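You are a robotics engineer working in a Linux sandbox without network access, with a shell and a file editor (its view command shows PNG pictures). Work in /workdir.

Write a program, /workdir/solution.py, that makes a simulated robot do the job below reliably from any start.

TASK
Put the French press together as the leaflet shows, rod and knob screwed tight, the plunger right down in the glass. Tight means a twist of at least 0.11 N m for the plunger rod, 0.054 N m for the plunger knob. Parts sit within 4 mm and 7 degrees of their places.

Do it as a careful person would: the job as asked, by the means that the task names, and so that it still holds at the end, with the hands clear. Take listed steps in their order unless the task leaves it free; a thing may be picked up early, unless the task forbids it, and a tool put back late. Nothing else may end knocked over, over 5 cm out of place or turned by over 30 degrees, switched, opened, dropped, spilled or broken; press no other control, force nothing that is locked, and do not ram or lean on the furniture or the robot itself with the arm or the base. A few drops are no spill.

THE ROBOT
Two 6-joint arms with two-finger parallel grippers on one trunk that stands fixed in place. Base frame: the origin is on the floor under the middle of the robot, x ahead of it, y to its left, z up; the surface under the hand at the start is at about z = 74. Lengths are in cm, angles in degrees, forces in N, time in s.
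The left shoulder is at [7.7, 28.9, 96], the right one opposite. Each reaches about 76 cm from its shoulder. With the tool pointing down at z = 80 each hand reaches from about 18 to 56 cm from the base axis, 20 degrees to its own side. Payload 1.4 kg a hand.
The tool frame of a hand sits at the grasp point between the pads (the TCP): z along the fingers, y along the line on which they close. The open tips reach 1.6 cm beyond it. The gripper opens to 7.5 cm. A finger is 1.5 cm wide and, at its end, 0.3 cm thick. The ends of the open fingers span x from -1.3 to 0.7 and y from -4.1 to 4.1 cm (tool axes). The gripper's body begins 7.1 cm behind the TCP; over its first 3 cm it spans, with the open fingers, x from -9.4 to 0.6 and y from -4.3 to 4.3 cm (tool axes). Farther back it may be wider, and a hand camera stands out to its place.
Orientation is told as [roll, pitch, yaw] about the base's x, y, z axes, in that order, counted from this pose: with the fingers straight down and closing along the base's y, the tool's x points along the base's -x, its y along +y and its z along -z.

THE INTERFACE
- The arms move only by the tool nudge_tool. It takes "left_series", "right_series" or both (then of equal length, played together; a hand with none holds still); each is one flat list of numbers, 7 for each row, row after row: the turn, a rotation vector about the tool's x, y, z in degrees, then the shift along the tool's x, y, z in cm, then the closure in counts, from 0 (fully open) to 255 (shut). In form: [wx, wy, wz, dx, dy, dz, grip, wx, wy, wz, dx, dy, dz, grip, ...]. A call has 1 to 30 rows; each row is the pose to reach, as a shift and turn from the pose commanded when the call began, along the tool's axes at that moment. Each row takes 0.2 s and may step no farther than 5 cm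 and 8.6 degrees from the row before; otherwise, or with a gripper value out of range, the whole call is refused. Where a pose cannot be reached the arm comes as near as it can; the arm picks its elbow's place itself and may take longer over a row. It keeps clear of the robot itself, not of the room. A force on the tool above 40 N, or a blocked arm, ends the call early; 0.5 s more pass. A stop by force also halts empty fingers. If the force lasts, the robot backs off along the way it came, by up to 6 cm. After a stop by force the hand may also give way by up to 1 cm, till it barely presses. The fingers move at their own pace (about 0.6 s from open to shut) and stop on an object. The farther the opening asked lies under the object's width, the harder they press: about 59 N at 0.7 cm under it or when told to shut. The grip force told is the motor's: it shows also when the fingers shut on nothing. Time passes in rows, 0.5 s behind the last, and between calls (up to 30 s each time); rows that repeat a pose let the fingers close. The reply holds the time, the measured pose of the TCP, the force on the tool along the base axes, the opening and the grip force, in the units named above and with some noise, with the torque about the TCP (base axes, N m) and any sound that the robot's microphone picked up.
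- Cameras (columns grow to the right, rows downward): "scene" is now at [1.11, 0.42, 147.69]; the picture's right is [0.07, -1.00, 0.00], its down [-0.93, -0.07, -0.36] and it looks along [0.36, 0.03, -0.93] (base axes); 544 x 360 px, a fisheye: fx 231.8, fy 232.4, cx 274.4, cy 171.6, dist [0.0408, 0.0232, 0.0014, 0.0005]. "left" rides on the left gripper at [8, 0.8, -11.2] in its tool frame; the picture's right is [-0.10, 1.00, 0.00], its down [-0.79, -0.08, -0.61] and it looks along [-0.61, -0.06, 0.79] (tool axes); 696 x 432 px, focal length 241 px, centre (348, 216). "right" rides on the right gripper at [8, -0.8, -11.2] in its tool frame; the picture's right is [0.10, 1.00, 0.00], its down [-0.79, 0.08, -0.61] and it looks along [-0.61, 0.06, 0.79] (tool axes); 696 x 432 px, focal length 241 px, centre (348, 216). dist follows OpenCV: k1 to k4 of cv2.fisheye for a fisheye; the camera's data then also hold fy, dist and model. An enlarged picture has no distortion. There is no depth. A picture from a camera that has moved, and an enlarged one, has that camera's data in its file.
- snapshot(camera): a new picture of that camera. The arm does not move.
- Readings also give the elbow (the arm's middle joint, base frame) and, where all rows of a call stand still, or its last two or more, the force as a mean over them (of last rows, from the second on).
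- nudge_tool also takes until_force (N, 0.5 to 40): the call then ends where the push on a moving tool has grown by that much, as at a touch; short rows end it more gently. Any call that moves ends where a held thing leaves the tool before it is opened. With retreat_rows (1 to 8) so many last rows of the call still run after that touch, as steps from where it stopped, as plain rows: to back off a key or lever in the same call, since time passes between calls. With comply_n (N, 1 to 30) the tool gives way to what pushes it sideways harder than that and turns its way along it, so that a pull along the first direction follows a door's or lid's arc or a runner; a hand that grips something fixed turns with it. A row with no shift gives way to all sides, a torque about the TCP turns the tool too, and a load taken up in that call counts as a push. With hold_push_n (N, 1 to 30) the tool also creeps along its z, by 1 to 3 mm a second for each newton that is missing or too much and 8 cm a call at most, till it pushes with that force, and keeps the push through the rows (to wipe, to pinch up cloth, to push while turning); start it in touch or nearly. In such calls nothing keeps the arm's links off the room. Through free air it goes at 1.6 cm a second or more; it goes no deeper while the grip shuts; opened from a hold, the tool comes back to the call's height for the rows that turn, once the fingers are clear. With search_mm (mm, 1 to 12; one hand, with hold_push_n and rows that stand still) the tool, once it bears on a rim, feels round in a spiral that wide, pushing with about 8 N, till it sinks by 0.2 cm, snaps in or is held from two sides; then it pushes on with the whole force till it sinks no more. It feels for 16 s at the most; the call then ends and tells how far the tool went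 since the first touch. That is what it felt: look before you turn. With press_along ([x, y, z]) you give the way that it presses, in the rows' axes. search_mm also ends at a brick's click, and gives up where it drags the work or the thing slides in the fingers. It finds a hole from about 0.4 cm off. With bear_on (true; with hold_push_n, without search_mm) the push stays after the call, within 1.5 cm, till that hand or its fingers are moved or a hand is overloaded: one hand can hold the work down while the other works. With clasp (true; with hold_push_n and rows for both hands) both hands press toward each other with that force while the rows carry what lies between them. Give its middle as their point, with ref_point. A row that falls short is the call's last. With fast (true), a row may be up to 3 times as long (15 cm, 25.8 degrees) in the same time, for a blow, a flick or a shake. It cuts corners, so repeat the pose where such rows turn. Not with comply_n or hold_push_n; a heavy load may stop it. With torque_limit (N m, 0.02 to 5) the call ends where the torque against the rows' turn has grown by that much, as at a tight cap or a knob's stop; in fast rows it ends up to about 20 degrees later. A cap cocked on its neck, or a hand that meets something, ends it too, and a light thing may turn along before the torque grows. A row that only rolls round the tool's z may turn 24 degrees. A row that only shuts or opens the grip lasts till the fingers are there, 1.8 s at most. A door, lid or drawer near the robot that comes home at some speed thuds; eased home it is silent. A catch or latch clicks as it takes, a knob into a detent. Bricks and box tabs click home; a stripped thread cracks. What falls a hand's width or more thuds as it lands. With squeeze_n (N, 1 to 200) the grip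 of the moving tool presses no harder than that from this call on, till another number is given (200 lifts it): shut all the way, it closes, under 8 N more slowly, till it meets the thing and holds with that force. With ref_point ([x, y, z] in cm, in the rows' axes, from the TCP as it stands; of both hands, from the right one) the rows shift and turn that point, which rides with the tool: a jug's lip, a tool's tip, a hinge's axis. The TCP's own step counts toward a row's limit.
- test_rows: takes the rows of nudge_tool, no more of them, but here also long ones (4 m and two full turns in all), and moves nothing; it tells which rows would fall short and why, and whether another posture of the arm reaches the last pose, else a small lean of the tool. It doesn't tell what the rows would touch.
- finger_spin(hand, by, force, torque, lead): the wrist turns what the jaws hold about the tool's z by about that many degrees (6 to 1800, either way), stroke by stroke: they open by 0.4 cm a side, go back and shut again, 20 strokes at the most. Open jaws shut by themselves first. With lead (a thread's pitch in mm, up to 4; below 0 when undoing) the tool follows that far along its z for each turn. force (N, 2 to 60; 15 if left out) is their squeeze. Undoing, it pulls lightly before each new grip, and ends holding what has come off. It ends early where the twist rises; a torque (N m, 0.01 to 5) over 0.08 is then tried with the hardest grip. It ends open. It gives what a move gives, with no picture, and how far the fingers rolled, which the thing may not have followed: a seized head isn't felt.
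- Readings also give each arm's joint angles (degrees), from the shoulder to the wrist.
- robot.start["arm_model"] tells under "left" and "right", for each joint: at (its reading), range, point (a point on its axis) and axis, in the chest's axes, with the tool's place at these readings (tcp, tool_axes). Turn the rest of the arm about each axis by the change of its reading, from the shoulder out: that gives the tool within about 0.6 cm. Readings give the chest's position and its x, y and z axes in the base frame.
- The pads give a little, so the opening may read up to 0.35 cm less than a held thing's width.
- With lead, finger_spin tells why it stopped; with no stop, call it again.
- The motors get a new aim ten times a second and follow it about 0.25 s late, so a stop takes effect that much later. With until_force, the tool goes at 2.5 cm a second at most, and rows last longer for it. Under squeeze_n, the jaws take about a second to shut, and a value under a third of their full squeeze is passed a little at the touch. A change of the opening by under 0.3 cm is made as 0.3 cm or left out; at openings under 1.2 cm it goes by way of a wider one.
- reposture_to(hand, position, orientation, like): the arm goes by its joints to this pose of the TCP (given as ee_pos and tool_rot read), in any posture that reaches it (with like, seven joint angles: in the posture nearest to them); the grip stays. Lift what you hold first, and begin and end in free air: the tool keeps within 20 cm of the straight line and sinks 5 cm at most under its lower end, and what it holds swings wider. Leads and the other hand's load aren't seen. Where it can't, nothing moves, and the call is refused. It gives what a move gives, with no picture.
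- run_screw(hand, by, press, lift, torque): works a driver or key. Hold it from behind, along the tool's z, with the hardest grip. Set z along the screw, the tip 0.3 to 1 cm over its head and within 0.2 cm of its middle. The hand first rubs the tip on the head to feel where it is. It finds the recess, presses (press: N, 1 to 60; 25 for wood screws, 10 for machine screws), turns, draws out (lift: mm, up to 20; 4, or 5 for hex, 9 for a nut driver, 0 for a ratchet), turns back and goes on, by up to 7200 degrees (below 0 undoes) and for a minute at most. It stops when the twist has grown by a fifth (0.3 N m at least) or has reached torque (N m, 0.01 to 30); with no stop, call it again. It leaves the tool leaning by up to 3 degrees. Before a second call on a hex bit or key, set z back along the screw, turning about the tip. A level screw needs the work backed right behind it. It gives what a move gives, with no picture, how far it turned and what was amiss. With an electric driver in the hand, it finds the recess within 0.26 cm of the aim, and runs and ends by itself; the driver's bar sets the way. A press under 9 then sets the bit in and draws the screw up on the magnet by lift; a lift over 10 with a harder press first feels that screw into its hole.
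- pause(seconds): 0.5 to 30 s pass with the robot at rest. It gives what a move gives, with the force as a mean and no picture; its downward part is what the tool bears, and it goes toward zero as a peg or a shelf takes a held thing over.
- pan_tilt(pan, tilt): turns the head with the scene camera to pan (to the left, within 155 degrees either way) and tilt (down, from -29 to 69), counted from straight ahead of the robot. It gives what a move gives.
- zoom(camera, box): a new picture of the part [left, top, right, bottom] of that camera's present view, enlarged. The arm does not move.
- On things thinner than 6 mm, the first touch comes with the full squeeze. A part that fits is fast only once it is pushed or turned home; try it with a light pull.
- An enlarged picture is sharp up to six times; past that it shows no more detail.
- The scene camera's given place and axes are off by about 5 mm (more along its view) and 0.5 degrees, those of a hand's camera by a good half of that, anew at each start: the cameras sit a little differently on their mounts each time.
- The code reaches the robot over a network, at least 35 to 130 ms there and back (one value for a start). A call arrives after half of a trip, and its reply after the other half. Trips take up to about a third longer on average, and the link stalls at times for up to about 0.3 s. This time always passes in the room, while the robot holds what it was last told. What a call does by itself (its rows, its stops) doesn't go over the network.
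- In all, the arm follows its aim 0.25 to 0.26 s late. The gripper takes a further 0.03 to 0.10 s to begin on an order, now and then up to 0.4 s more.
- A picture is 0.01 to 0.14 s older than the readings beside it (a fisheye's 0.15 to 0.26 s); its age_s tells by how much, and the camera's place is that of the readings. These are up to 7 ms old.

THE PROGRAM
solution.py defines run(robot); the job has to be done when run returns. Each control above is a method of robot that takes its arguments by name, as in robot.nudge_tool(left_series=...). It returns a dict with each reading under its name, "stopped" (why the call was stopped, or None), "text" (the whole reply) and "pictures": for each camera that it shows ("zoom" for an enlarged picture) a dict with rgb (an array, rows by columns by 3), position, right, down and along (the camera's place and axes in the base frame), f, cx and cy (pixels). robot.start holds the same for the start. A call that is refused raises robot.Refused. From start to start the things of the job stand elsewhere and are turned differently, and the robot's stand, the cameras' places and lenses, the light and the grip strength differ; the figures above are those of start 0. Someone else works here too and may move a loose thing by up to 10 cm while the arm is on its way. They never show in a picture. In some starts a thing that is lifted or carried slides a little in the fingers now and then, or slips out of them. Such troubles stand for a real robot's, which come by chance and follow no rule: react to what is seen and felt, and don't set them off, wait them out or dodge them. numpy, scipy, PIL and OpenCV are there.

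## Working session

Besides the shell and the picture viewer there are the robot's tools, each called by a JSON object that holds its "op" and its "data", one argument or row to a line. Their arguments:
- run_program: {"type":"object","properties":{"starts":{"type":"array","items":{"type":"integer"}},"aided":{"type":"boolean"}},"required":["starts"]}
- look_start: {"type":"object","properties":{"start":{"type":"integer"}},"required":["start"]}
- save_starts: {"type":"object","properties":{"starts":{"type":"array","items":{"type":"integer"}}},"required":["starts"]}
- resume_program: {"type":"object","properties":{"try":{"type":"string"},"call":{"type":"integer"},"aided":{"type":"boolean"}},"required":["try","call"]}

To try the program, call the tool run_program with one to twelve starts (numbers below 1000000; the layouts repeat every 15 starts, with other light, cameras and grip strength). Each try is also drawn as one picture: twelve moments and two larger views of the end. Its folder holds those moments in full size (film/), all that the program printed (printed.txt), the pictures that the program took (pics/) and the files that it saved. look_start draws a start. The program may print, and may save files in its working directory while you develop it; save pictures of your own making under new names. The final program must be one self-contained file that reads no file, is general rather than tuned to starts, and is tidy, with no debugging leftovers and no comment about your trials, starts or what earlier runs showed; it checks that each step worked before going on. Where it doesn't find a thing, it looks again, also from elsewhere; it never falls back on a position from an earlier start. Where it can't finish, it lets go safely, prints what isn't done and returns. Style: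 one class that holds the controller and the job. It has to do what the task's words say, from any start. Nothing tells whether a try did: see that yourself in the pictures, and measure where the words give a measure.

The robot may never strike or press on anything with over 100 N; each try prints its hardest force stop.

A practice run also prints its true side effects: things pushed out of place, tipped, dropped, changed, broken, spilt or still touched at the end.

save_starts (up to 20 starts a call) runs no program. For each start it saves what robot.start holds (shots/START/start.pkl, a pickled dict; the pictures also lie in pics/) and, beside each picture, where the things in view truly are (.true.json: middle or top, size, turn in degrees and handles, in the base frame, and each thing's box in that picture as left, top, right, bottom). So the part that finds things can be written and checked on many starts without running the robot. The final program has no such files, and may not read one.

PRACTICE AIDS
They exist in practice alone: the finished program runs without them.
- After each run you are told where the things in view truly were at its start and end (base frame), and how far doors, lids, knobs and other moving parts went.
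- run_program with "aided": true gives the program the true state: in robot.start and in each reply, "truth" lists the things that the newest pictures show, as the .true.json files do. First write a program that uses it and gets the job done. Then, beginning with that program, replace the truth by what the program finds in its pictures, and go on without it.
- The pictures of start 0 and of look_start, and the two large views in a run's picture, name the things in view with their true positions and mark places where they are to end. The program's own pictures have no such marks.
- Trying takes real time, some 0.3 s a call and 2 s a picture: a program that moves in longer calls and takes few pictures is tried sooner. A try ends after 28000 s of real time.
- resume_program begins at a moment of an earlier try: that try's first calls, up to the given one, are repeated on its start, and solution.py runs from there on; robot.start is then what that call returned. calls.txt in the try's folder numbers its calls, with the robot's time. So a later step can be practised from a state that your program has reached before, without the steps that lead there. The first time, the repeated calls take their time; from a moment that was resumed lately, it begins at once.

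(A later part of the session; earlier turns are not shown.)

```bash
cd /workdir; cat src/a_geo.py src/a_parts.py src/a_const.py src/a_kin.py src/a_pic.py
```

```text
"""Put a French press together with two arms.

All parts are bodies of revolution. One Kalman filter holds their poses together with the
errors of the arms and cameras, and is updated by fitting the parts' edges to pictures.
Lengths are in cm and angles in degrees; poses are 4 x 4 matrices in the base frame.
"""
from types import SimpleNamespace as Record

import cv2
import numpy as np
from scipy import ndimage
from scipy.sparse.csgraph import dijkstra
from scipy.spatial.transform import Rotation

TABLE = 74.0
BOARD = 74.8
PEDESTAL = 76.0

# The parts. outline: (radius, height) from the foot up. rings: circles that show as edges.
# paint: a circle on the surface with its colour as log(R/G), log(B/G), log(brightness/table).
# grip: the height of the fingertips, how far along the tool its axis lies, and its width there.
# foot: the height at which it is found. recess: the hollow under its bore. weight: in N.
PARTS = {
    'cross plate': dict(
        outline=[(2.89, 0), (2.89, .75), (2.84, .8), (.3, .8), (.3, 3.47), (.17, 3.6)],
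        rings=[(2.89, 0), (2.89, .75), (2.6, .8), (.75, .8), (.17, 3.6)],
        paint=(2.75, .8), colour=(.08, -.15, .27), grip=(1.5, .6, .6), foot=TABLE),
    'silver mesh': dict(
        outline=[(2.89, 0), (2.89, .35), (2.84, .4)],
        rings=[(2.89, .05), (2.89, .35), (2.6, .4), (.65, .35), (.35, .4)],
        paint=(1.7, .3), colour=(.11, -.13, .38), grip=(-.35, 1.05, 5.8), foot=PEDESTAL),
    'red spacer': dict(
        outline=[(2.89, 0), (2.89, .35), (2.84, .4)],
        rings=[(2.89, .05), (2.89, .35), (2.4, .4), (.7, .4), (.35, .4)],
        paint=(2.65, .4), colour=(1.11, -.23, -.25), grip=(-.35, 1.05, 5.8), foot=PEDESTAL),
    'gold mesh': dict(
        outline=[(2.89, 0), (2.89, .35), (2.84, .4)],
        rings=[(2.89, .05), (2.89, .35), (2.6, .4), (.65, .35), (.35, .4)],
        paint=(1.7, .3), colour=(.28, -.72, .14), grip=(-.35, 1.05, 5.8), foot=PEDESTAL),
    'spiral plate': dict(
        outline=[(2.89, 0), (2.89, .55), (2.84, .6)],
        rings=[(2.89, .05), (2.89, .55), (2.3, .6), (1.05, .6), (.35, .6)],
        paint=(2.6, .6), colour=(.11, -.12, -.12), grip=(-.3, 1, 5.8), foot=PEDESTAL),
    'plunger rod': dict(
        outline=[(.8, 0), (.8, 2.15), (.3, 2.5), (.3, 16.57), (.17, 16.7)],
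        rings=[(.8, 0), (.8, 1.4), (.8, 2.15), (.17, 16.7)],
        paint=(.55, 2.3), colour=(.14, -.18, .18), grip=(12.8, 0, .6), foot=BOARD),
    'splash guard': dict(
        outline=[(2.9, 0), (2.9, 1.2), (3.29, 1.2), (3.29, 1.45), (.8, 1.5), (.8, 2.35), (.75, 2.4)],
        rings=[(3.29, 1.45), (.8, 1.5), (.8, 2.35), (.34, 2.4)],
        paint=(2.3, 1.5), colour=(.11, -.1, -.56), grip=(1.7, 1.2, 1.6), foot=TABLE, recess=1.2),
    'copper lid': dict(
        outline=[(3.24, 0), (3.24, .6), (2.4, 1.5), (1.1, 1.8), (1.1, 2.65), (1.05, 2.7)],
        rings=[(3.24, 0), (3.24, .6), (1.1, 1.8), (1.1, 2.65), (.34, 2.7)],
        paint=(2.3, 1.5), colour=(.57, -.56, -.16), grip=(1.95, 1.2, 2.2), foot=TABLE, recess=1.1),
    'guide bush': dict(
        outline=[(.78, 0), (.78, .85), (.73, .9)],
        rings=[(.78, 0), (.78, .85), (.34, .9)],
        paint=(.56, .9), colour=(.08, -.13, .77), grip=(.15, 1.15, 1.56), foot=TABLE),
    'plunger knob': dict(
        outline=[(.85, 0), (.85, 1.4), (1.33, 1.6), (1.33, 2.4), (1.2, 2.65), (.5, 3)],
        rings=[(.85, 0), (1.33, 1.6), (1.33, 2.4)],
        paint=(.8, 2.8), colour=(.11, -.1, -.65), grip=(.9, .5, 2.66), foot=TABLE),
    'glass beaker': dict(
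        outline=[(3.25, 0), (3.25, 12.2)],
        rings=[(3.25, 12.2), (3.05, 12.2), (3.2, .2)],
        paint=(1.5, .3), colour=(.01, -.18, 0), grip=(9.1, .8, 6.5), foot=TABLE, weight=1.2),
    'press frame': dict(
        outline=[(3.55, 0), (3.55, 1.9), (0, 1.9), (0, 7.4), (3.55, 7.4), (3.55, 8.8)],
        rings=[(3.55, 0), (3.55, 1.9), (3.55, 7.4), (3.55, 8.8), (3.35, 8.8)],
        paint=(3.45, 8.8), colour=(.49, -.45, -.13), grip=(7, .5, 7.1), foot=TABLE, weight=1.2),
}
COLOUR_WEIGHT = np.array([1.6, 1.6, .8])
SEEN = .4
WORKSPACE = np.array([(18, -48), (80, 38)])
FAR, LEFT, PER_CM = 100, 50, 10
PARKED = {'left': ([22, 29, 98], 0), 'right': ([18, -49, 98], -60)}
CLEAR_SIGHT = .55
HANDLE = np.array([(5, 0, 8), (6.3, 0, 8), (7.5, 0, 7.6), (8, 0, 6.5), (8, 0, 5), (8, 0, 3.5), (7.5, 0, 2.2)])
DECK = (16.3, 86.3)
TRUNK = (0, 0, 110, 8, 40, 0)
DRIFT = np.array([.05, .06, .06, .1, .1, .1])
CALIBRATION_VIEWS = [((30, 12, 98), -10, 0), ((28, 20, 99), -55, 0), ((30, 0, 98), 25, 15)]
LEANS = (0, 8, 16, 24, 32, 40, 48)
SEARCH = [[(0, 0)], [(0, 0), (.2, 0), (-.2, 0)], [(0, .2), (0, -.2), (.38, 0), (-.38, 0)],
          [(.22, .28), (-.22, .28), (-.22, -.28), (.22, -.28)]]
SIDE_LEANS = (72, 66, 78)
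SPINS = np.arange(0, 360, 7.5)
LONGEST_ROW = 2.7
SOCKET_GRIP = (.5, 1, 1.6)
FLOOR = .4
PITCH = .1
ON_RIM = (11, 12.45, 15.15)
TOP_LEANS = (32, 24, 40, 48, 56, 64)
DIP = 8
BEST_RATING = 4.3
ATTEMPTS = 5
SEARCH_VIEWS = [((28, 22), 0, 0), ((28, 0), -30, 0), ((45, 12), 0, 20), ((45, 0), -50, 20), ((32, 38), 0, 10)]

# The arms: link lengths, joint ranges and how far each joint trails its command.
UPPER_ARM, FOREARM, WRIST = 26.4, np.array([24.5, 0, 6.0]), 7.4
WRIST_TO_TCP = np.array([4.4, 0, 16.63])
JOINT_MIN = np.array([-148, -88, 2, -88, 2, -118.])
JOINT_MAX = np.array([173, 118, 175, 88, 178, 118.])
FRICTION_LAG = np.array([.23, .7, .4, .22, .33, .28])
SOFTNESS = np.degrees(1 / np.array([80, 80, 80, 10, 10, 10]))
BACKLASH = np.array([.15, .06, .01, .02, .04, .05])
TOOL_DOWN = np.diag([-1., 1, -1, 1])
OPEN = 7.5

# One finger in the tool frame, y counted from its pad: straight edges and corners of its hull.
FINGER_EDGES = np.array([[(-1.79, 0, 0), (-3.45, 0, -2.6)], [(.7, .23, 1.2), (.8, .45, -.5)],
                         [(.8, .53, -1.2), (.8, 1.65, -3.9)]])
FINGER_HULL = np.array([(-.5, 0, 1.6), (.5, 0, 1.6), (.5, .25, 1.6), (.8, .5, -1), (1.1, 2.5, -5.8),
                        (1.6, 2.6, -7.1), (1.6, 0, -7.1), (-7, 0, -7.1), (-7, 1.5, -7.1)])


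class Trouble(Exception):
    """A step did not go as planned."""


def unit(v):
    return v / (np.linalg.norm(v, axis=-1, keepdims=True) + 1e-12)


def shift(v):
    v = np.asarray(v, float)
    T = np.broadcast_to(np.eye(4), v.shape[:-1] + (4, 4)).copy()
    T[..., :3, 3] = v
    return T


def turn(axis, degrees):
    a = np.radians(degrees)
    T = shift(np.zeros(np.shape(a) + (3,)))
    i, j = (axis + 1) % 3, (axis + 2) % 3
    T[..., i, i] = T[..., j, j] = np.cos(a)
    T[..., j, i], T[..., i, j] = np.sin(a), -np.sin(a)
    return T


def motion(v):
    """The pose for a rotation vector and a shift, six numbers in a row."""
    v = np.asarray(v, float)
    T = shift(v[..., 3:])
    R = Rotation.from_rotvec(v[..., :3].reshape(-1, 3), degrees=True).as_matrix()
    T[..., :3, :3] = R.reshape(v.shape[:-1] + (3, 3))
    return T


def screw(T):
    """The inverse of motion()."""
    w = Rotation.from_matrix(T[..., :3, :3].reshape(-1, 3, 3)).as_rotvec(degrees=True)
    return np.concatenate([w.reshape(T.shape[:-2] + (3,)), T[..., :3, 3]], -1)


def inverse(T):
    return np.linalg.inv(T)


def carry(T, points):
    """Points (n x 3) seen from outside the frame or frames T."""
    return points @ np.swapaxes(T[..., :3, :3], -1, -2) + T[..., None, :3, 3]


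def tool_pose(position, heading, lean=0):
    """The fingers point down, leaning ahead along the heading, and close on a level line."""
    return shift(position) @ turn(2, heading) @ turn(1, -np.asarray(lean)) @ TOOL_DOWN


def shoulder(side):
    return np.array([6, 30 * side, 96.])


def forward(side, q):
    """The tool's pose at the joint angles q, and points along the arm."""
    T = shift(shoulder(side)) @ turn(2, -side * q[..., 0]) @ shift([2, 0, 0])
    joints = [T]
    for axis, angle, link in ((1, q[..., 1], [0, 0, UPPER_ARM]), (1, q[..., 2] - 90, FOREARM),
                              (1, q[..., 3] - 90, [0, 0, -WRIST])):
        joints.append(joints[-1] @ turn(axis, angle) @ shift(link))
    joints.append(joints[-1] @ shift([4.5, 0, 0]))
    tool = joints[3] @ turn(0, side * (q[..., 4] - 90)) @ turn(2, side * q[..., 5]) @ TOOL_DOWN
    return tool @ shift(WRIST_TO_TCP), np.stack([T[..., :3, 3] for T in joints], -2)


def backward(side, T):
    """The joint angles for tool poses; nan where the arm is too short."""
    wrist = T[..., :3, 3] - T[..., :3, :3] @ WRIST_TO_TCP - shoulder(side)
    azimuth = np.degrees(np.arctan2(wrist[..., 1], wrist[..., 0]))
    R = turn(2, -azimuth) @ T @ TOOL_DOWN
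    pitch = np.arctan2(R[..., 0, 2], R[..., 2, 2])
    R = turn(1, -np.degrees(pitch)) @ R
    out = np.hypot(wrist[..., 0], wrist[..., 1]) + WRIST * np.sin(pitch) - 2
    up = wrist[..., 2] + WRIST * np.cos(pitch)
    fore = np.linalg.norm(FOREARM)
    cosine = (out ** 2 + up ** 2 - UPPER_ARM ** 2 - fore ** 2) / (2 * UPPER_ARM * fore)
    bend = np.arccos(np.where(abs(cosine) < .985, cosine, np.nan))
    upper = np.arctan2(out, up) - np.arctan2(fore * np.sin(bend), UPPER_ARM + fore * np.cos(bend))
    elbow = bend - np.arctan2(FOREARM[0], FOREARM[2])
    q = np.stack([-side * np.radians(azimuth), upper, elbow, pitch - upper - elbow,
                  side * np.arctan2(-R[..., 1, 2], R[..., 2, 2]),
                  side * np.arctan2(-R[..., 0, 1], R[..., 0, 0])], -1)
    return np.degrees(q) + [0, 0, 90, 90, 90, 0]


def gravity_torque(side, q):
    """Roughly what each joint bears of the arm's weight, in N m."""
    tool, joints = forward(side, q[..., None, :] + np.vstack([np.zeros(6), .01 * np.eye(6)]))
    energy = joints[..., 2] @ [.6, 1.1, .9, 0, .4] + .9 * (tool @ [-4, 0, -9, 1])[..., 2]
    return .0981 * (energy[..., :1] - energy[..., 1:]) / np.radians(.01)


def strain(side, q):
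    """How far the commands must lead the joints for each newton that the tool presses down with."""
    heights = forward(side, q[..., None, :] + np.vstack([np.zeros(6), .01 * np.eye(6)]))[0][..., 2, 3]
    return SOFTNESS * (heights[..., :1] - heights[..., 1:]) / 100 / np.radians(.01)


def hand_balls(side, opening):
    """Balls (x, y, z, radius) in the tool frame that fill the fingers, gripper and camera."""
    balls = []
    for z, back, front, r in ((1.35, -.2, .15, .25), (.7, -.8, .2, .3), (-.2, -1.5, .2, .4),
                              (-1.4, -2.2, .1, .55), (-2.8, -3, 0, .75), (-4.3, -4.3, -.2, 1),
                              (-6.1, -8.2, -.4, 1.3)):
        for x in np.linspace(back, front, int((front - back) / (1.8 * r)) + 2):
            balls += [(x, s * (opening / 2 + r - .05), z, r) for s in (-1, 1)]
    balls += [(x, y, -8.7, 1.8) for x in np.linspace(-7.9, -.8, 4) for y in np.linspace(-3.4, 3.4, 4)]
    balls += [(-4.4, 0, -12, 3.3), (-4.4, 0, -16, 3.5), (8.6, .85 * side, -12.1, 2.1)]
    return np.array(balls + [(x, .6 * side, -12.2, 1) for x in np.arange(0, 7, 1.5)])


def link_balls(side, q):
    """Centres and radii of balls that fill the arm's links."""
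    joints = forward(side, q)[1]
    along = [.3, .55, .8, 1, 1.2, 1.4, 1.6, 1.8, 2, 3, 4]
    blend = np.array([np.interp(along, range(5), row) for row in np.eye(5)]).T
    return blend @ joints, np.array([5, 5, 5, 5, 5.5, 5, 4.5, 4.5, 4.5, 4, 4])


def body_gap(side, q, opening):
    """How far the hand is, by its joint readings, from where the robot bars it: deck and shoulder."""
    balls = hand_balls(side, opening)
    x, y, z = carry(forward(side, q)[0], balls[:, :3]).transpose(2, 0, 1)
    deck = np.hypot(np.maximum(x - DECK[0], 0), np.maximum(z - DECK[1], 0))
    column = np.hypot(np.maximum(np.hypot(x - 6, y - 30 * side) - 5.5, 0), np.maximum(z - 100, 0))
    return (np.minimum(deck, column) - balls[:, 3]).min(1)


def between(start, end, fractions):
    """Poses on the straight way from one pose to another."""
    k = np.asarray(fractions)[:, None]
    T = start @ motion(k * screw(inverse(start) @ end) * [1, 1, 1, 0, 0, 0])
    T[:, :3, 3] = start[:3, 3] + k * (end[:3, 3] - start[:3, 3])
    return T


def distance(start, end):
    """The length of a move, with 3 degrees counting as 1 cm."""
    move = screw(inverse(start) @ end)
    return np.maximum(np.linalg.norm(move[..., :3], axis=-1) / 3, np.linalg.norm(move[..., 3:], axis=-1))


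def lifted(T, height):
    return shift([0, 0, height]) @ T


def swing(source, target):
    """The least turn that takes one direction to another."""
    axis = np.cross(source, target)
    return motion(np.r_[unit(axis) * np.degrees(np.arctan2(np.linalg.norm(axis), np.dot(source, target))), 0, 0, 0])


def heading_of(T):
    return np.degrees(np.arctan2(-T[..., 0, 1], T[..., 1, 1]))


def project(pic, points):
    """Pixels and depths of points given in the camera's frame."""
    depth = points[..., 2]
    return points[..., :2] / np.maximum(depth, .5)[..., None] * pic.f + pic.centre, depth


def hidden(part, points, eye, margin):
    """Which points the part covers from the eye, all in the part's frame."""
    rising = np.nonzero(np.diff(part.outline[:, 1]) > 1e-6)[0]
    (r0, z0), (r1, z1) = part.outline[rising].T, part.outline[rising + 1].T
    ray = unit(eye - points)
    height, rise = points[:, 2:], np.where(abs(ray[:, 2:]) < 1e-4, 1e-4, ray[:, 2:])
    run = np.linalg.norm(ray[:, :2], axis=1, keepdims=True) + 1e-6
    ends = (z0 - height) / rise, (z1 - height) / rise
    enter, leave = np.maximum(np.minimum(*ends), .04), np.maximum(*ends)
    nearest = -(points[:, :2] * ray[:, :2]).sum(1, keepdims=True) / run ** 2
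    miss = np.maximum((points[:, :2] ** 2).sum(1, keepdims=True) - (nearest * run) ** 2, 0)
    slope = (r1 - r0) / (z1 - z0)
    skew = np.clip(slope * rise / run, -.9999, .9999)
    t = np.clip(nearest + skew * np.sqrt(miss / (1 - skew ** 2)) / run, enter, np.maximum(leave, enter))
    gap = np.sqrt(miss + ((t - nearest) * run) ** 2) - r0 - slope * (height + t * rise - z0)
    return ((leave > enter) & (gap < margin)).any(1)


def contour(part, eye, spacing):
    """Points and tangents on the part's rings and silhouette as seen from the eye."""
    if part.lines is not None:
        k = np.linspace(0, 1, 12)[:, None]
        start, span = part.lines[:, :1], part.lines[:, 1:] - part.lines[:, :1]
        return (start + k * span).reshape(-1, 3), np.repeat(unit(span[:, 0]), len(k), 0)
    facing, distance = np.arctan2(eye[1], eye[0]), np.hypot(eye[0], eye[1]) + 1e-6
    points, tangents = [], []
    for r, z in part.rings:
        n = int(np.clip(2 * np.pi * r / spacing, 12, 70))
        a = facing + (np.arange(n) + .5) * 2 * np.pi / n
        points.append(np.c_[r * np.cos(a), r * np.sin(a), np.full(n, z)])
        tangents.append(np.c_[-np.sin(a), np.cos(a), np.zeros(n)])
    for (r0, z0), (r1, z1) in zip(part.outline, part.outline[1:]):
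        if z1 - z0 < .1 or r0 == 0:
            continue
        cosine = (r0 + (r1 - r0) * (eye[2] - z0) / (z1 - z0)) / distance
        n = int(min((z1 - z0) * distance / np.linalg.norm(eye) / spacing, 40))
        if abs(cosine) < .97 and n > 0:
            for a in facing + np.arccos(cosine) * np.array([-1, 1]):
                low, high = (np.array([r * np.cos(a), r * np.sin(a), z]) for r, z in ((r0, z0), (r1, z1)))
                points.append(low + (np.arange(n)[:, None] + .5) / n * (high - low))
                tangents.append(np.tile(unit(high - low), (n, 1)))
    points, tangents = np.vstack(points), np.vstack(tangents)
    seen = ~hidden(part, points, eye, -.012) | part.clear
    return points[seen], tangents[seen]


def edge_points(pic, part, T, blockers=(), step=5):
    """The visible edge points of a part at the pose T in the camera's frame.

    blockers are (part, pose) pairs that may stand in the way.
    """
    spacing = step * max((T @ [0, 0, part.height / 2, 1])[2], 4) / pic.f
    local, tangents = contour(part, inverse(T)[:3, 3], spacing)
    points = carry(T, local)
    uv, depth = project(pic, points)
    seen = (depth > 2) & (uv > 3).all(1) & (uv < np.array(pic.mask.shape[::-1]) - 4).all(1)
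    if part.lines is None:
        seen[seen] = pic.mask[uv[seen, 1].astype(int), uv[seen, 0].astype(int)] == 0
        for other, pose in blockers:
            if other is not part and not other.clear and seen.any():
                back = inverse(pose)
                seen[seen] = ~hidden(other, carry(back, points[seen]), back[:3, 3], .03)
    plane = np.cross(tangents[seen] @ T[:3, :3].T, points[seen])
    plane /= np.linalg.norm(plane[:, :2], axis=1, keepdims=True) + 1e-9
    return Record(local=local[seen], uv=uv[seen], normal=plane[:, :2], plane=plane, depth=depth[seen])


def edge_peaks(pic, edge, reach):
    """Offsets (pixels) along each point's normal, and how clearly an edge lies at each."""
    blur = .8 if reach <= 4 else 1.2 if reach <= 8 else 2.
    if blur not in pic.cache:
        image = cv2.GaussianBlur(pic.image, (0, 0), blur)
        grain = np.linalg.norm(image[::3, 2::3] - image[::3, :-2:3], axis=2) / 2
        pic.cache[blur] = image, 2.5 * np.percentile(grain[grain > 0], 35) + 1.5 / blur
    image, faint = pic.cache[blur]
    step = max(.5, reach / 12)
    offsets = np.arange(-reach - 2 * step, reach + 2.01 * step, step)
    across = offsets[None, :, None] * edge.normal[:, None]
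    along = edge.normal[:, ::-1] * [1, -1] * 1.2 * blur
    profile = sum(cv2.remap(image, ((edge.uv + k * along)[:, None] + across).astype(np.float32), None,
                            cv2.INTER_CUBIC, borderMode=cv2.BORDER_REPLICATE) for k in range(-2, 3)) / 5
    slope = np.linalg.norm(profile[:, 2:] - profile[:, :-2], axis=2) / (2 * step)
    a, b, c = slope[:, :-2], slope[:, 1:-1], slope[:, 2:]
    place = offsets[2:-2] + step * np.clip(.5 * (a - c) / np.minimum(a - 2 * b + c, -1e-6), -.5, .5)
    clarity = b ** 2 / (b ** 2 + faint ** 2) * (.75 + .25 * b / (b + 4 * faint))
    return place, np.where((b >= a) & (b > c), clarity, 0) ** 2


def edge_match(pic, uv, normal, shrink):
    """How well sets of pixels lie on edges with the given normals, give or take shrink pixels."""
    if ('match', shrink) not in pic.cache:
        image = cv2.GaussianBlur(pic.image, (0, 0), .5 * shrink + .3)[::shrink, ::shrink]
        gx, gy = cv2.Sobel(image, cv2.CV_32F, 1, 0) / 8, cv2.Sobel(image, cv2.CV_32F, 0, 1) / 8
        xx, xy, yy = (gx * gx).sum(2), (gx * gy).sum(2), (gy * gy).sum(2)
        power = xx + yy + 1e-6
        faint = 2.5 * np.sqrt(np.percentile(power, 50)) + 1.5
        ridge, maps = power / cv2.dilate(power, np.ones((3, 3))), []
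        for a in np.arange(8) * np.pi / 8:
            g = (np.cos(a) ** 2 * xx + np.sin(2 * a) * xy + np.sin(a) ** 2 * yy).astype(np.float32)
            response = cv2.dilate((g / power) ** 4 * g / (g + faint ** 2) * ridge, np.ones((3, 3)))
            response -= .6 * cv2.blur(response, (15, 15))
            response[[0, -1]] = response[:, [0, -1]] = 0
            maps.append(response)
        pic.cache['match', shrink] = np.array(maps)
    maps = pic.cache['match', shrink]
    way = np.round(np.arctan2(normal[:, 1], normal[:, 0]) * 8 / np.pi).astype(int) % 8
    u, v = (np.clip(uv[..., i] / shrink + .5, 0, maps.shape[2 - i] - 1).astype(int) for i in (0, 1))
    return maps[way, v, u].mean(-1)


def tint(pic, uv=None):
    """log(R/G), log(B/G) and the log of the brightness over the picture's median, at pixels."""
    if 'tint' not in pic.cache:
        red, green, blue = np.log(cv2.GaussianBlur(pic.rgb.astype(np.float32), (0, 0), 1) + 6).transpose(2, 0, 1)
        light = (red + green + blue) / 3
        pic.cache['tint'] = np.dstack([red - green, blue - green, light - np.median(light[pic.mask == 0])])
    image = pic.cache['tint']
    if uv is None:
        return image
    u, v = (np.clip(uv[..., i] + .5, 0, image.shape[1 - i] - 1).astype(int) for i in (0, 1))
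    return image[v, u]


def circle(radius, height, n=12):
    a = np.arange(n) * 2 * np.pi / n
    return np.c_[radius * np.cos(a), radius * np.sin(a), np.full(n, height)]


def grid(*axes):
    return np.stack(np.meshgrid(*axes, indexing='ij'), -1).reshape(-1, len(axes))


def camera_pose(data):
    T = shift(data['position'])
    T[:3, :3] = Rotation.from_matrix(np.array([data['right'], data['down'], data['along']]).T).as_matrix()
    return T


def fisheye_pixel(data, point):
    x, y, z = carry(inverse(camera_pose(data)), np.array([point], float))[0]
    off = np.hypot(x, y) + 1e-9
    angle = np.arctan2(off, z)
    angle *= 1 + sum(k * angle ** (2 * i + 2) for i, k in enumerate(data['dist']))
    return np.array([data['cx'] + data['f'] * angle * x / off, data['cy'] + data['fy'] * angle * y / off])
```

```bash
cd /workdir; cat src/b_est.py
```

```text
class FrenchPress:
    """The controller and the job."""

    def __init__(self, robot):
        self.robot = robot
        self.troubles = Trouble, robot.Refused, ValueError
        self.x, self.P = np.zeros(0), np.zeros((0, 0))
        self.scene = self.add_node('scene', None, np.eye(4), [.5, .5, .5, .4, .4, .7])
        self.left, self.right = self.arms = [self.add_arm('left', 1), self.add_arm('right', -1)]
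        self.parts = {name: self.add_part(name, **data) for name, data in PARTS.items()}
        (self.cross, self.silver, self.red, self.gold, self.spiral, self.rod, self.guard, self.lid,
         self.bush, self.knob, self.glass, self.frame) = self.parts.values()
        self.random = np.random.default_rng(0)
        self.room = self.view = None
        self.handle = 0

    # ---- The state: every camera and part is a node that hangs on an arm, a part or the room.

    def allot(self, mean, sigma):
        n = len(self.x)
        self.x = np.r_[self.x, mean]
        self.P = np.pad(self.P, (0, len(sigma)))
        self.P[n:, n:] = np.diag(np.square(sigma))
        return slice(n, len(self.x))

    def add_node(self, name, parent, rest, sigma):
        return Record(name=name, parent=parent, rest=rest, pivot=0, slot=self.allot(np.zeros(len(sigma)), sigma))

    def add_part(self, name, outline, rings, recess=0, weight=.2, **data):
        part = self.add_node(name, None, np.eye(4), np.zeros(6))
        vars(part).update(data, outline=np.array(outline, float), rings=rings, recess=recess, weight=weight,
                          height=outline[-1][1], radius=max(outline)[0], clear=name == 'glass beaker',
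                          lines=None, found=False)
        return part

    def add_arm(self, name, side):
        """An arm's errors: joint zeros, sag under gravity, and the seat of its shoulder."""
        arm = Record(name=name, side=side, held=None, closure=0, command=None, way_back=None,
                     slack=np.zeros(6), way=np.zeros(6), bias=np.zeros(6), lead=np.zeros(6))
        arm.zeros = self.allot([0, .3, .2, 0, 0, 0], [.3, .5, .6, 4.5, 3.5, 5])
        arm.sag = self.allot([0, .055, 0, .3, .6, 0], [0, .02, .05, .3, .5, 0])
        arm.seat = self.allot([0, -1.15, 0, 0, 0, -.3], [.2, .35, .3, .4, .3, .3])
        coupling = np.eye(len(self.x))
        coupling[arm.seat.start + 3, arm.zeros.start + 3] = .38
        self.P = coupling @ self.P @ coupling.T
        self.read_joints(arm, self.robot.start)
        arm.view = self.robot.start['pictures'][name]
        mount = inverse(forward(side, arm.q)[0]) @ camera_pose(arm.view)
        arm.camera = self.add_node(name, arm, mount, [.25, .25, .25, .18, .18, .35])
        arm.fingers = self.add_node('fingers', arm, np.eye(4), np.zeros(6))
        edges = FINGER_EDGES + [0, OPEN / 2, 0]
        vars(arm.fingers).update(lines=np.vstack([edges, edges * [1, -1, 1]]), height=0)
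        return arm

    def read_joints(self, arm, reply):
        """Take the joint readings, refined by the finer reading of the tool's position."""
        q = np.array(reply[arm.name + '_joint angles'])[[0, 1, 3, 4, 5, 6]]
        places = forward(arm.side, q + np.vstack([np.zeros(6), .01 * np.eye(6)]))[0][:, :3, 3]
        rate = 100 * (places[1:] - places[0])
        arm.q = q + rate @ np.linalg.solve(rate.T @ rate + .25 * np.eye(3), reply[arm.name + '_ee_pos'] - places[0])
        arm.opening = reply[arm.name + '_grip_width']
        arm.force = np.array(reply[arm.name + '_contact_force'])
        arm.torque = np.array(reply[arm.name + '_wrist_torque'])

    def other(self, arm):
        return self.left if arm is self.right else self.right

    def seat_error(self, arm, x):
        origin = shift(shoulder(arm.side))
        return origin @ motion(x[..., arm.seat]) @ inverse(origin)

    def joint_error(self, arm, q, x):
        return x[..., arm.zeros] + x[..., arm.sag] * gravity_torque(arm.side, q)

    def pose(self, node, x=None):
        """Where a tool, camera or part truly is, for the present state or for the states x."""
        x = self.x if x is None else x
        if node is None:
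            return np.eye(4)
        if node is self.left or node is self.right:
            q = node.q + node.slack + self.joint_error(node, node.q, x)
            return self.seat_error(node, x) @ forward(node.side, q)[0]
        return self.pose(node.parent, x) @ node.rest @ motion(x[..., node.slot]) @ shift([0, 0, -node.pivot])

    def place(self, node):
        return self.pose(node)[:3, 3]

    def hang(self, part, parent, T, sigma, pivot=0):
        """From now on the part goes with the parent; T is its pose relative to it."""
        part.parent, part.rest, part.pivot, part.found = parent, T @ shift([0, 0, pivot]), pivot, True
        self.x[part.slot] = self.P[part.slot] = self.P[:, part.slot] = 0
        self.doubt(part.slot, sigma)

    def stand(self, part, position, sigma):
        self.hang(part, None, shift(position), [0, 0, 0, sigma, sigma, .01])

    def doubt(self, slot, sigma):
        self.P[slot, slot] += np.diag(np.square(sigma))

    def root(self, part):
        while part.parent is not None and part.parent.name in PARTS:
            part = part.parent
        return part

    def group(self, part):
        """The part and all that rides on it."""
        riders = [other for other in self.parts.values() if other.parent is part]
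        return [part] + [member for rider in riders for member in self.group(rider)]

    def known(self):
        return [part for part in self.parts.values() if self.root(part).found]

    def standing(self):
        return [part for part in self.known() if self.root(part).parent is None]

    def state_axes(self):
        """The state's independent errors, one standard deviation in each row."""
        variances, vectors = np.linalg.eigh(self.P)
        keep = variances > 1e-11
        return (vectors[:, keep] * np.sqrt(variances[keep])).T

    # ---- Pictures

    def picture(self, camera, data, swing=np.eye(4)):
        """Wrap a pinhole picture and mask what the arms cover in it."""
        rgb = data['rgb']
        pic = Record(camera=camera, swing=swing, rgb=rgb, image=16 * np.sqrt(rgb.astype(np.float32) + 4),
                     f=data['f'], centre=np.array([data['cx'], data['cy']]) - .5, cache={},
                     mask=(rgb.max(2) == 0).astype(np.uint8))
        pic.mask = cv2.dilate(cv2.erode(pic.mask, np.ones((7, 7))), np.ones((15, 15)))
        eye = self.eye(pic)
        for arm in self.arms:
            tool = eye @ self.pose(arm)
            margin = .1 if camera is arm.camera else .3
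            finger = (FINGER_HULL[:, None] + margin * grid(*[[-1, 1]] * 3)).reshape(-1, 3) + [0, arm.opening / 2, 0]
            rack = grid([-1, 1.9], [-6.5, 6.5], [-6.4, -11])
            for corners in finger, finger * [1, -1, 1], rack:
                uv, depth = project(pic, carry(tool, corners))
                if depth.min() > 1:
                    cv2.fillConvexPoly(pic.mask, cv2.convexHull(uv.astype(np.int32)), 1)
            if camera is not arm.camera:
                centres, radii = self.balls(arm, arm.q[None], self.pose(arm)[None], arm.opening)
                uv, depth = project(pic, carry(eye, centres[0]))
                for (u, v), z, r in zip(uv, depth, radii):
                    if z > 2 * r > 1.9:
                        cv2.circle(pic.mask, (int(u), int(v)), int(1.15 * pic.f * (r + .3) / z), 1, -1)
        return pic

    def balls(self, arm, q, tools, opening):
        hand = hand_balls(arm.side, opening)
        centres, radii = link_balls(arm.side, q)
        return np.concatenate([carry(tools, hand[:, :3]), centres], 1), np.r_[hand[:, 3], radii]

    def eye(self, pic, x=None):
        """Takes base coordinates to those of the picture's camera."""
        return inverse(self.pose(pic.camera, x) @ pic.swing)

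    def edges(self, pic, parts, x=None, step=5):
        eye = self.eye(pic, x)
        blockers = [(part, eye @ self.pose(part, x)) for part in self.known()]
        return [edge_points(pic, part, eye @ self.pose(part, x), blockers, step) for part in parts]

    def sweep(self, pic, parts):
        """The state, within its three most telling errors, that lays the parts best on edges."""
        edges = self.edges(pic, parts, step=8)
        normal = np.vstack([edge.normal for edge in edges])
        if len(normal) < 8:
            return self.x
        some = slice(None, None, len(normal) // 250 + 1)

        def pixels(x):
            eye = self.eye(pic, x)
            points = [carry(eye @ self.pose(part, x), edge.local) for part, edge in zip(parts, edges)]
            return project(pic, np.concatenate(points, -2)[..., some, :])[0]

        axes = self.state_axes()
        moves = (pixels(self.x + .01 * axes) - pixels(self.x)).reshape(len(axes), -1) / .01
        mix, sigma, _ = np.linalg.svd(moves / np.sqrt(moves.shape[1] / 2), full_matrices=False)
        sigma = sigma[:3] + 1e-6
        ways = mix[:, :3].T @ axes / sigma[:, None]
        best, span = np.zeros(3), 3 * sigma
        while span.max() > 4:
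            step = max(span.max() / 10, 1.5)
            trials = best + step * grid(*[np.arange(-k, k + 1) for k in np.round(span / step)])
            score = edge_match(pic, pixels(self.x + trials @ ways), normal[some], int(.7 * step + .5))
            best = trials[np.argmax(score * (1 - .015 * ((trials / sigma) ** 2).sum(1)))]
            span = np.minimum(span, 2 * step)
        return self.x + best @ ways

    def fit(self, pic, parts, guess):
        """An iterated Kalman update on the parts' edges: state, covariance and each part's score.

        The score is the share of a part's visible outline that was met; nan if too little shows.
        """
        axes = self.state_axes()
        n = len(axes)
        z = np.linalg.lstsq(axes.T, guess - self.x, rcond=None)[0]
        fine = max(1, pic.f / 700) if pic.camera is not self.scene else 1
        for reach in fine * np.array([6, 4, 2.5]):
            x = self.x + (z + np.vstack([np.zeros(n), .001 * np.eye(n)])) @ axes
            eye, rows = self.eye(pic, x), []
            for i, (part, edge) in enumerate(zip(parts, self.edges(pic, parts, x[0]))):
                if len(edge.uv) >= 10:
                    T = eye @ self.pose(part, x)
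                    lever = (edge.plane * (pic.f / edge.depth)[:, None])[:, :, None] * np.pad(
                        edge.local, ((0, 0), (0, 1)), constant_values=1)[:, None]
                    rate = lever.reshape(-1, 12) @ (T[1:, :3] - T[0, :3]).reshape(n, 12).T / .001
                    noise = np.hypot(.5, .015 * pic.f / edge.depth)
                    rows.append((rate, *edge_peaks(pic, edge, reach), noise, np.full(len(noise), i)))
            if not rows:
                return self.x, self.P, np.full(len(parts), np.nan)
            offsets = np.vstack([row[1] for row in rows])
            rate, clarity, noise, owner = (np.concatenate([row[i] for row in rows]) for i in (0, 2, 3, 4))
            share = np.minimum(1, 25 / np.bincount(owner)[owner])
            step = np.zeros(n)
            for width in reach * np.array([.6, .6, .5, .5, .4, .4, .33, .33]):
                pull = clarity * np.exp(-.5 * ((offsets - (rate @ step)[:, None]) / width) ** 2)
                total = pull.sum(1)
                weight = share * total / (total + .25) / np.maximum(noise, .6 * width) ** 2
                information = rate.T @ (rate * weight[:, None]) + np.eye(n)
                step = np.linalg.solve(information, rate.T @ (weight * (pull * offsets).sum(1) / (total + 1e-9)) - z)
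            z = z + step
        hit = np.sqrt(clarity * np.exp(-((offsets - (rate @ step)[:, None]) / (2.4 * noise[:, None])) ** 2)).max(1)
        scores = np.array([hit[owner == i].mean() if i in owner else np.nan for i in range(len(parts))])
        return self.x + z @ axes, axes.T @ np.linalg.solve(information, axes), scores

    def estimate(self, pic, parts, doubts=()):
        """State, covariance and scores after a picture, given more doubt about some slots of the state."""
        prior = self.P.copy()
        for slot, sigma in doubts:
            self.doubt(slot, sigma)
        x, P, scores = self.fit(pic, parts, self.sweep(pic, parts))
        good = [part for part, score in zip(parts, scores) if score > SEEN]
        if good and (scores <= SEEN).any():
            x, P, _ = self.fit(pic, good, x)
        self.P = prior
        return Record(x=x, P=(P + P.T) / 2, scores=scores)

    def suspicions(self, pic, parts, moved):
        """What may have happened unnoticed: an arm is off, a load has slid, a part was pushed."""
        roots = {self.root(part).name for part in parts}
        for arm in self.arms:
            laden = arm.held is not None and arm.held.name in roots
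            if laden or pic.camera is arm.camera:
                yield [(arm.zeros, 8 * DRIFT)]
            if laden:
                yield [(arm.held.slot, [1.5, 4, 0, .25, .05, .3 * (arm.gripped.height - arm.gripped.grip[0])])]
        if moved is not None:
            yield [(self.root(moved).slot, [0, 0, 0, .6, .6, 0])]

    def observe(self, pic, parts, moved=None):
        """Update the state from those parts that show where expected; returns all their scores.

        A suspicion is taken up if the parts fit clearly better with it.
        """
        plain = best = self.estimate(pic, parts)
        margin = .05
        for doubts in self.suspicions(pic, parts, moved):
            other = self.estimate(pic, parts, doubts)
            gains = np.maximum(other.scores, SEEN) - np.maximum(plain.scores, SEEN)
            gain = np.nansum(gains) / np.sqrt(np.isfinite(gains).sum() + 1e-9)
            if gain > margin:
                best, margin = other, gain
        if (best.scores > SEEN + .1).any():
            self.x, self.P = best.x, best.P
        return dict(zip((part.name for part in parts), best.scores))

    def colour_miss(self, pic, part, T):
        """How far the colour on the part, at poses T in the camera's frame, is from its own."""
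        colour = np.median(tint(pic, project(pic, carry(T, circle(*part.paint)))[0]), -2)
        return np.linalg.norm((colour - part.colour) * COLOUR_WEIGHT, axis=-1)

    def find(self, pic, part, region):
        """Search the region (two corners) for a standing part with its riders, and take it into the state."""
        eye, group = self.eye(pic), self.group(part)
        others = [other for other in self.standing() if self.root(other) is not part]
        face = [member for member in group if member is part or member.radius > 2][-1]
        places, scores = [], []
        for middle in grid(*[np.arange(low + 4, high + 4, 8) for low, high in np.transpose(region)], [part.foot]):
            self.stand(part, middle, 0)
            edges = self.edges(pic, group, step=7)
            points = np.vstack([carry(self.pose(member), edge.local) for member, edge in zip(group, edges)])
            spots = middle + grid(np.arange(-4, 4, .3), np.arange(-4, 4, .3), [0])
            for other in others:
                spots = spots[np.linalg.norm((spots - self.place(other))[:, :2], axis=1) > other.radius + part.radius]
            if self.room is not None:
                spots = spots[ndimage.map_coordinates(self.room.gaps[..., 2], (spots[:, :2] + [0, 60]).T, order=0) > part.radius / 2]
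            if len(points) < 10 or not len(spots):
                continue
            some, T = slice(None, None, len(points) // 60 + 1), eye @ shift(spots - middle)
            shrink = int(np.clip(.25 * pic.f / carry(eye, points)[:, 2].mean() + .5, 1, 6))
            normal = np.vstack([edge.normal for edge in edges])
            score = edge_match(pic, project(pic, carry(T, points[some]))[0], normal[some], shrink)
            places.append(spots)
            scores.append(score - .25 * np.minimum(self.colour_miss(pic, face, T @ self.pose(face)), 1))
        best = None
        if places:
            places, scores = np.vstack(places), np.concatenate(scores)
            for _ in range(3):
                spot = places[scores.argmax()]
                scores[np.linalg.norm(places - spot, axis=1) < 2] = -1
                self.stand(part, spot, 1.5)
                x, P, fits = self.fit(pic, group, self.x)
                score = min(fits[[member is face for member in group]][0], np.nanmean(np.r_[fits, SEEN]) + .05)
                miss = self.colour_miss(pic, face, self.eye(pic, x) @ self.pose(face, x))
                if score > SEEN and miss < 1 and (best is None or score - .4 * miss > best[0]):
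                    best = score - .4 * miss, spot, x, P
        if best:
            self.stand(part, best[1], 1.5)
            self.x, self.P = best[2:]
        part.found = best is not None
        return part.found

    def overhead(self, tiles):
        """Join enlarged scene pictures into one that looks straight down on the table."""
        given = self.scene.rest = camera_pose(tiles[0])
        cells = grid(FAR - np.arange(88 * PER_CM) / PER_CM, LEFT - np.arange(108 * PER_CM) / PER_CM, [TABLE])
        points = carry(inverse(given), cells).reshape(88 * PER_CM, -1, 3)
        total, weights = 0, 1e-9
        for tile in tiles:
            uv = (points[..., :2] / points[..., 2:] * tile['f'] + [tile['cx'] - .5, tile['cy'] - .5]).astype(np.float32)
            weight = np.minimum(uv, np.array(tile['rgb'].shape[1::-1]) - 1 - uv).min(-1, keepdims=True).clip(0) ** 4
            total, weights = total + weight * cv2.remap(tile['rgb'], uv, None, cv2.INTER_CUBIC), weights + weight
        position = given[:3, 3]
        view = dict(rgb=np.round(total / weights).astype(np.uint8), f=PER_CM * (position[2] - TABLE),
                    cx=PER_CM * (LEFT - position[1]) + .5, cy=PER_CM * (FAR - position[0]) + .5)
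        return self.picture(self.scene, view, inverse(given) @ shift(position) @ turn(2, 90) @ TOOL_DOWN)
```

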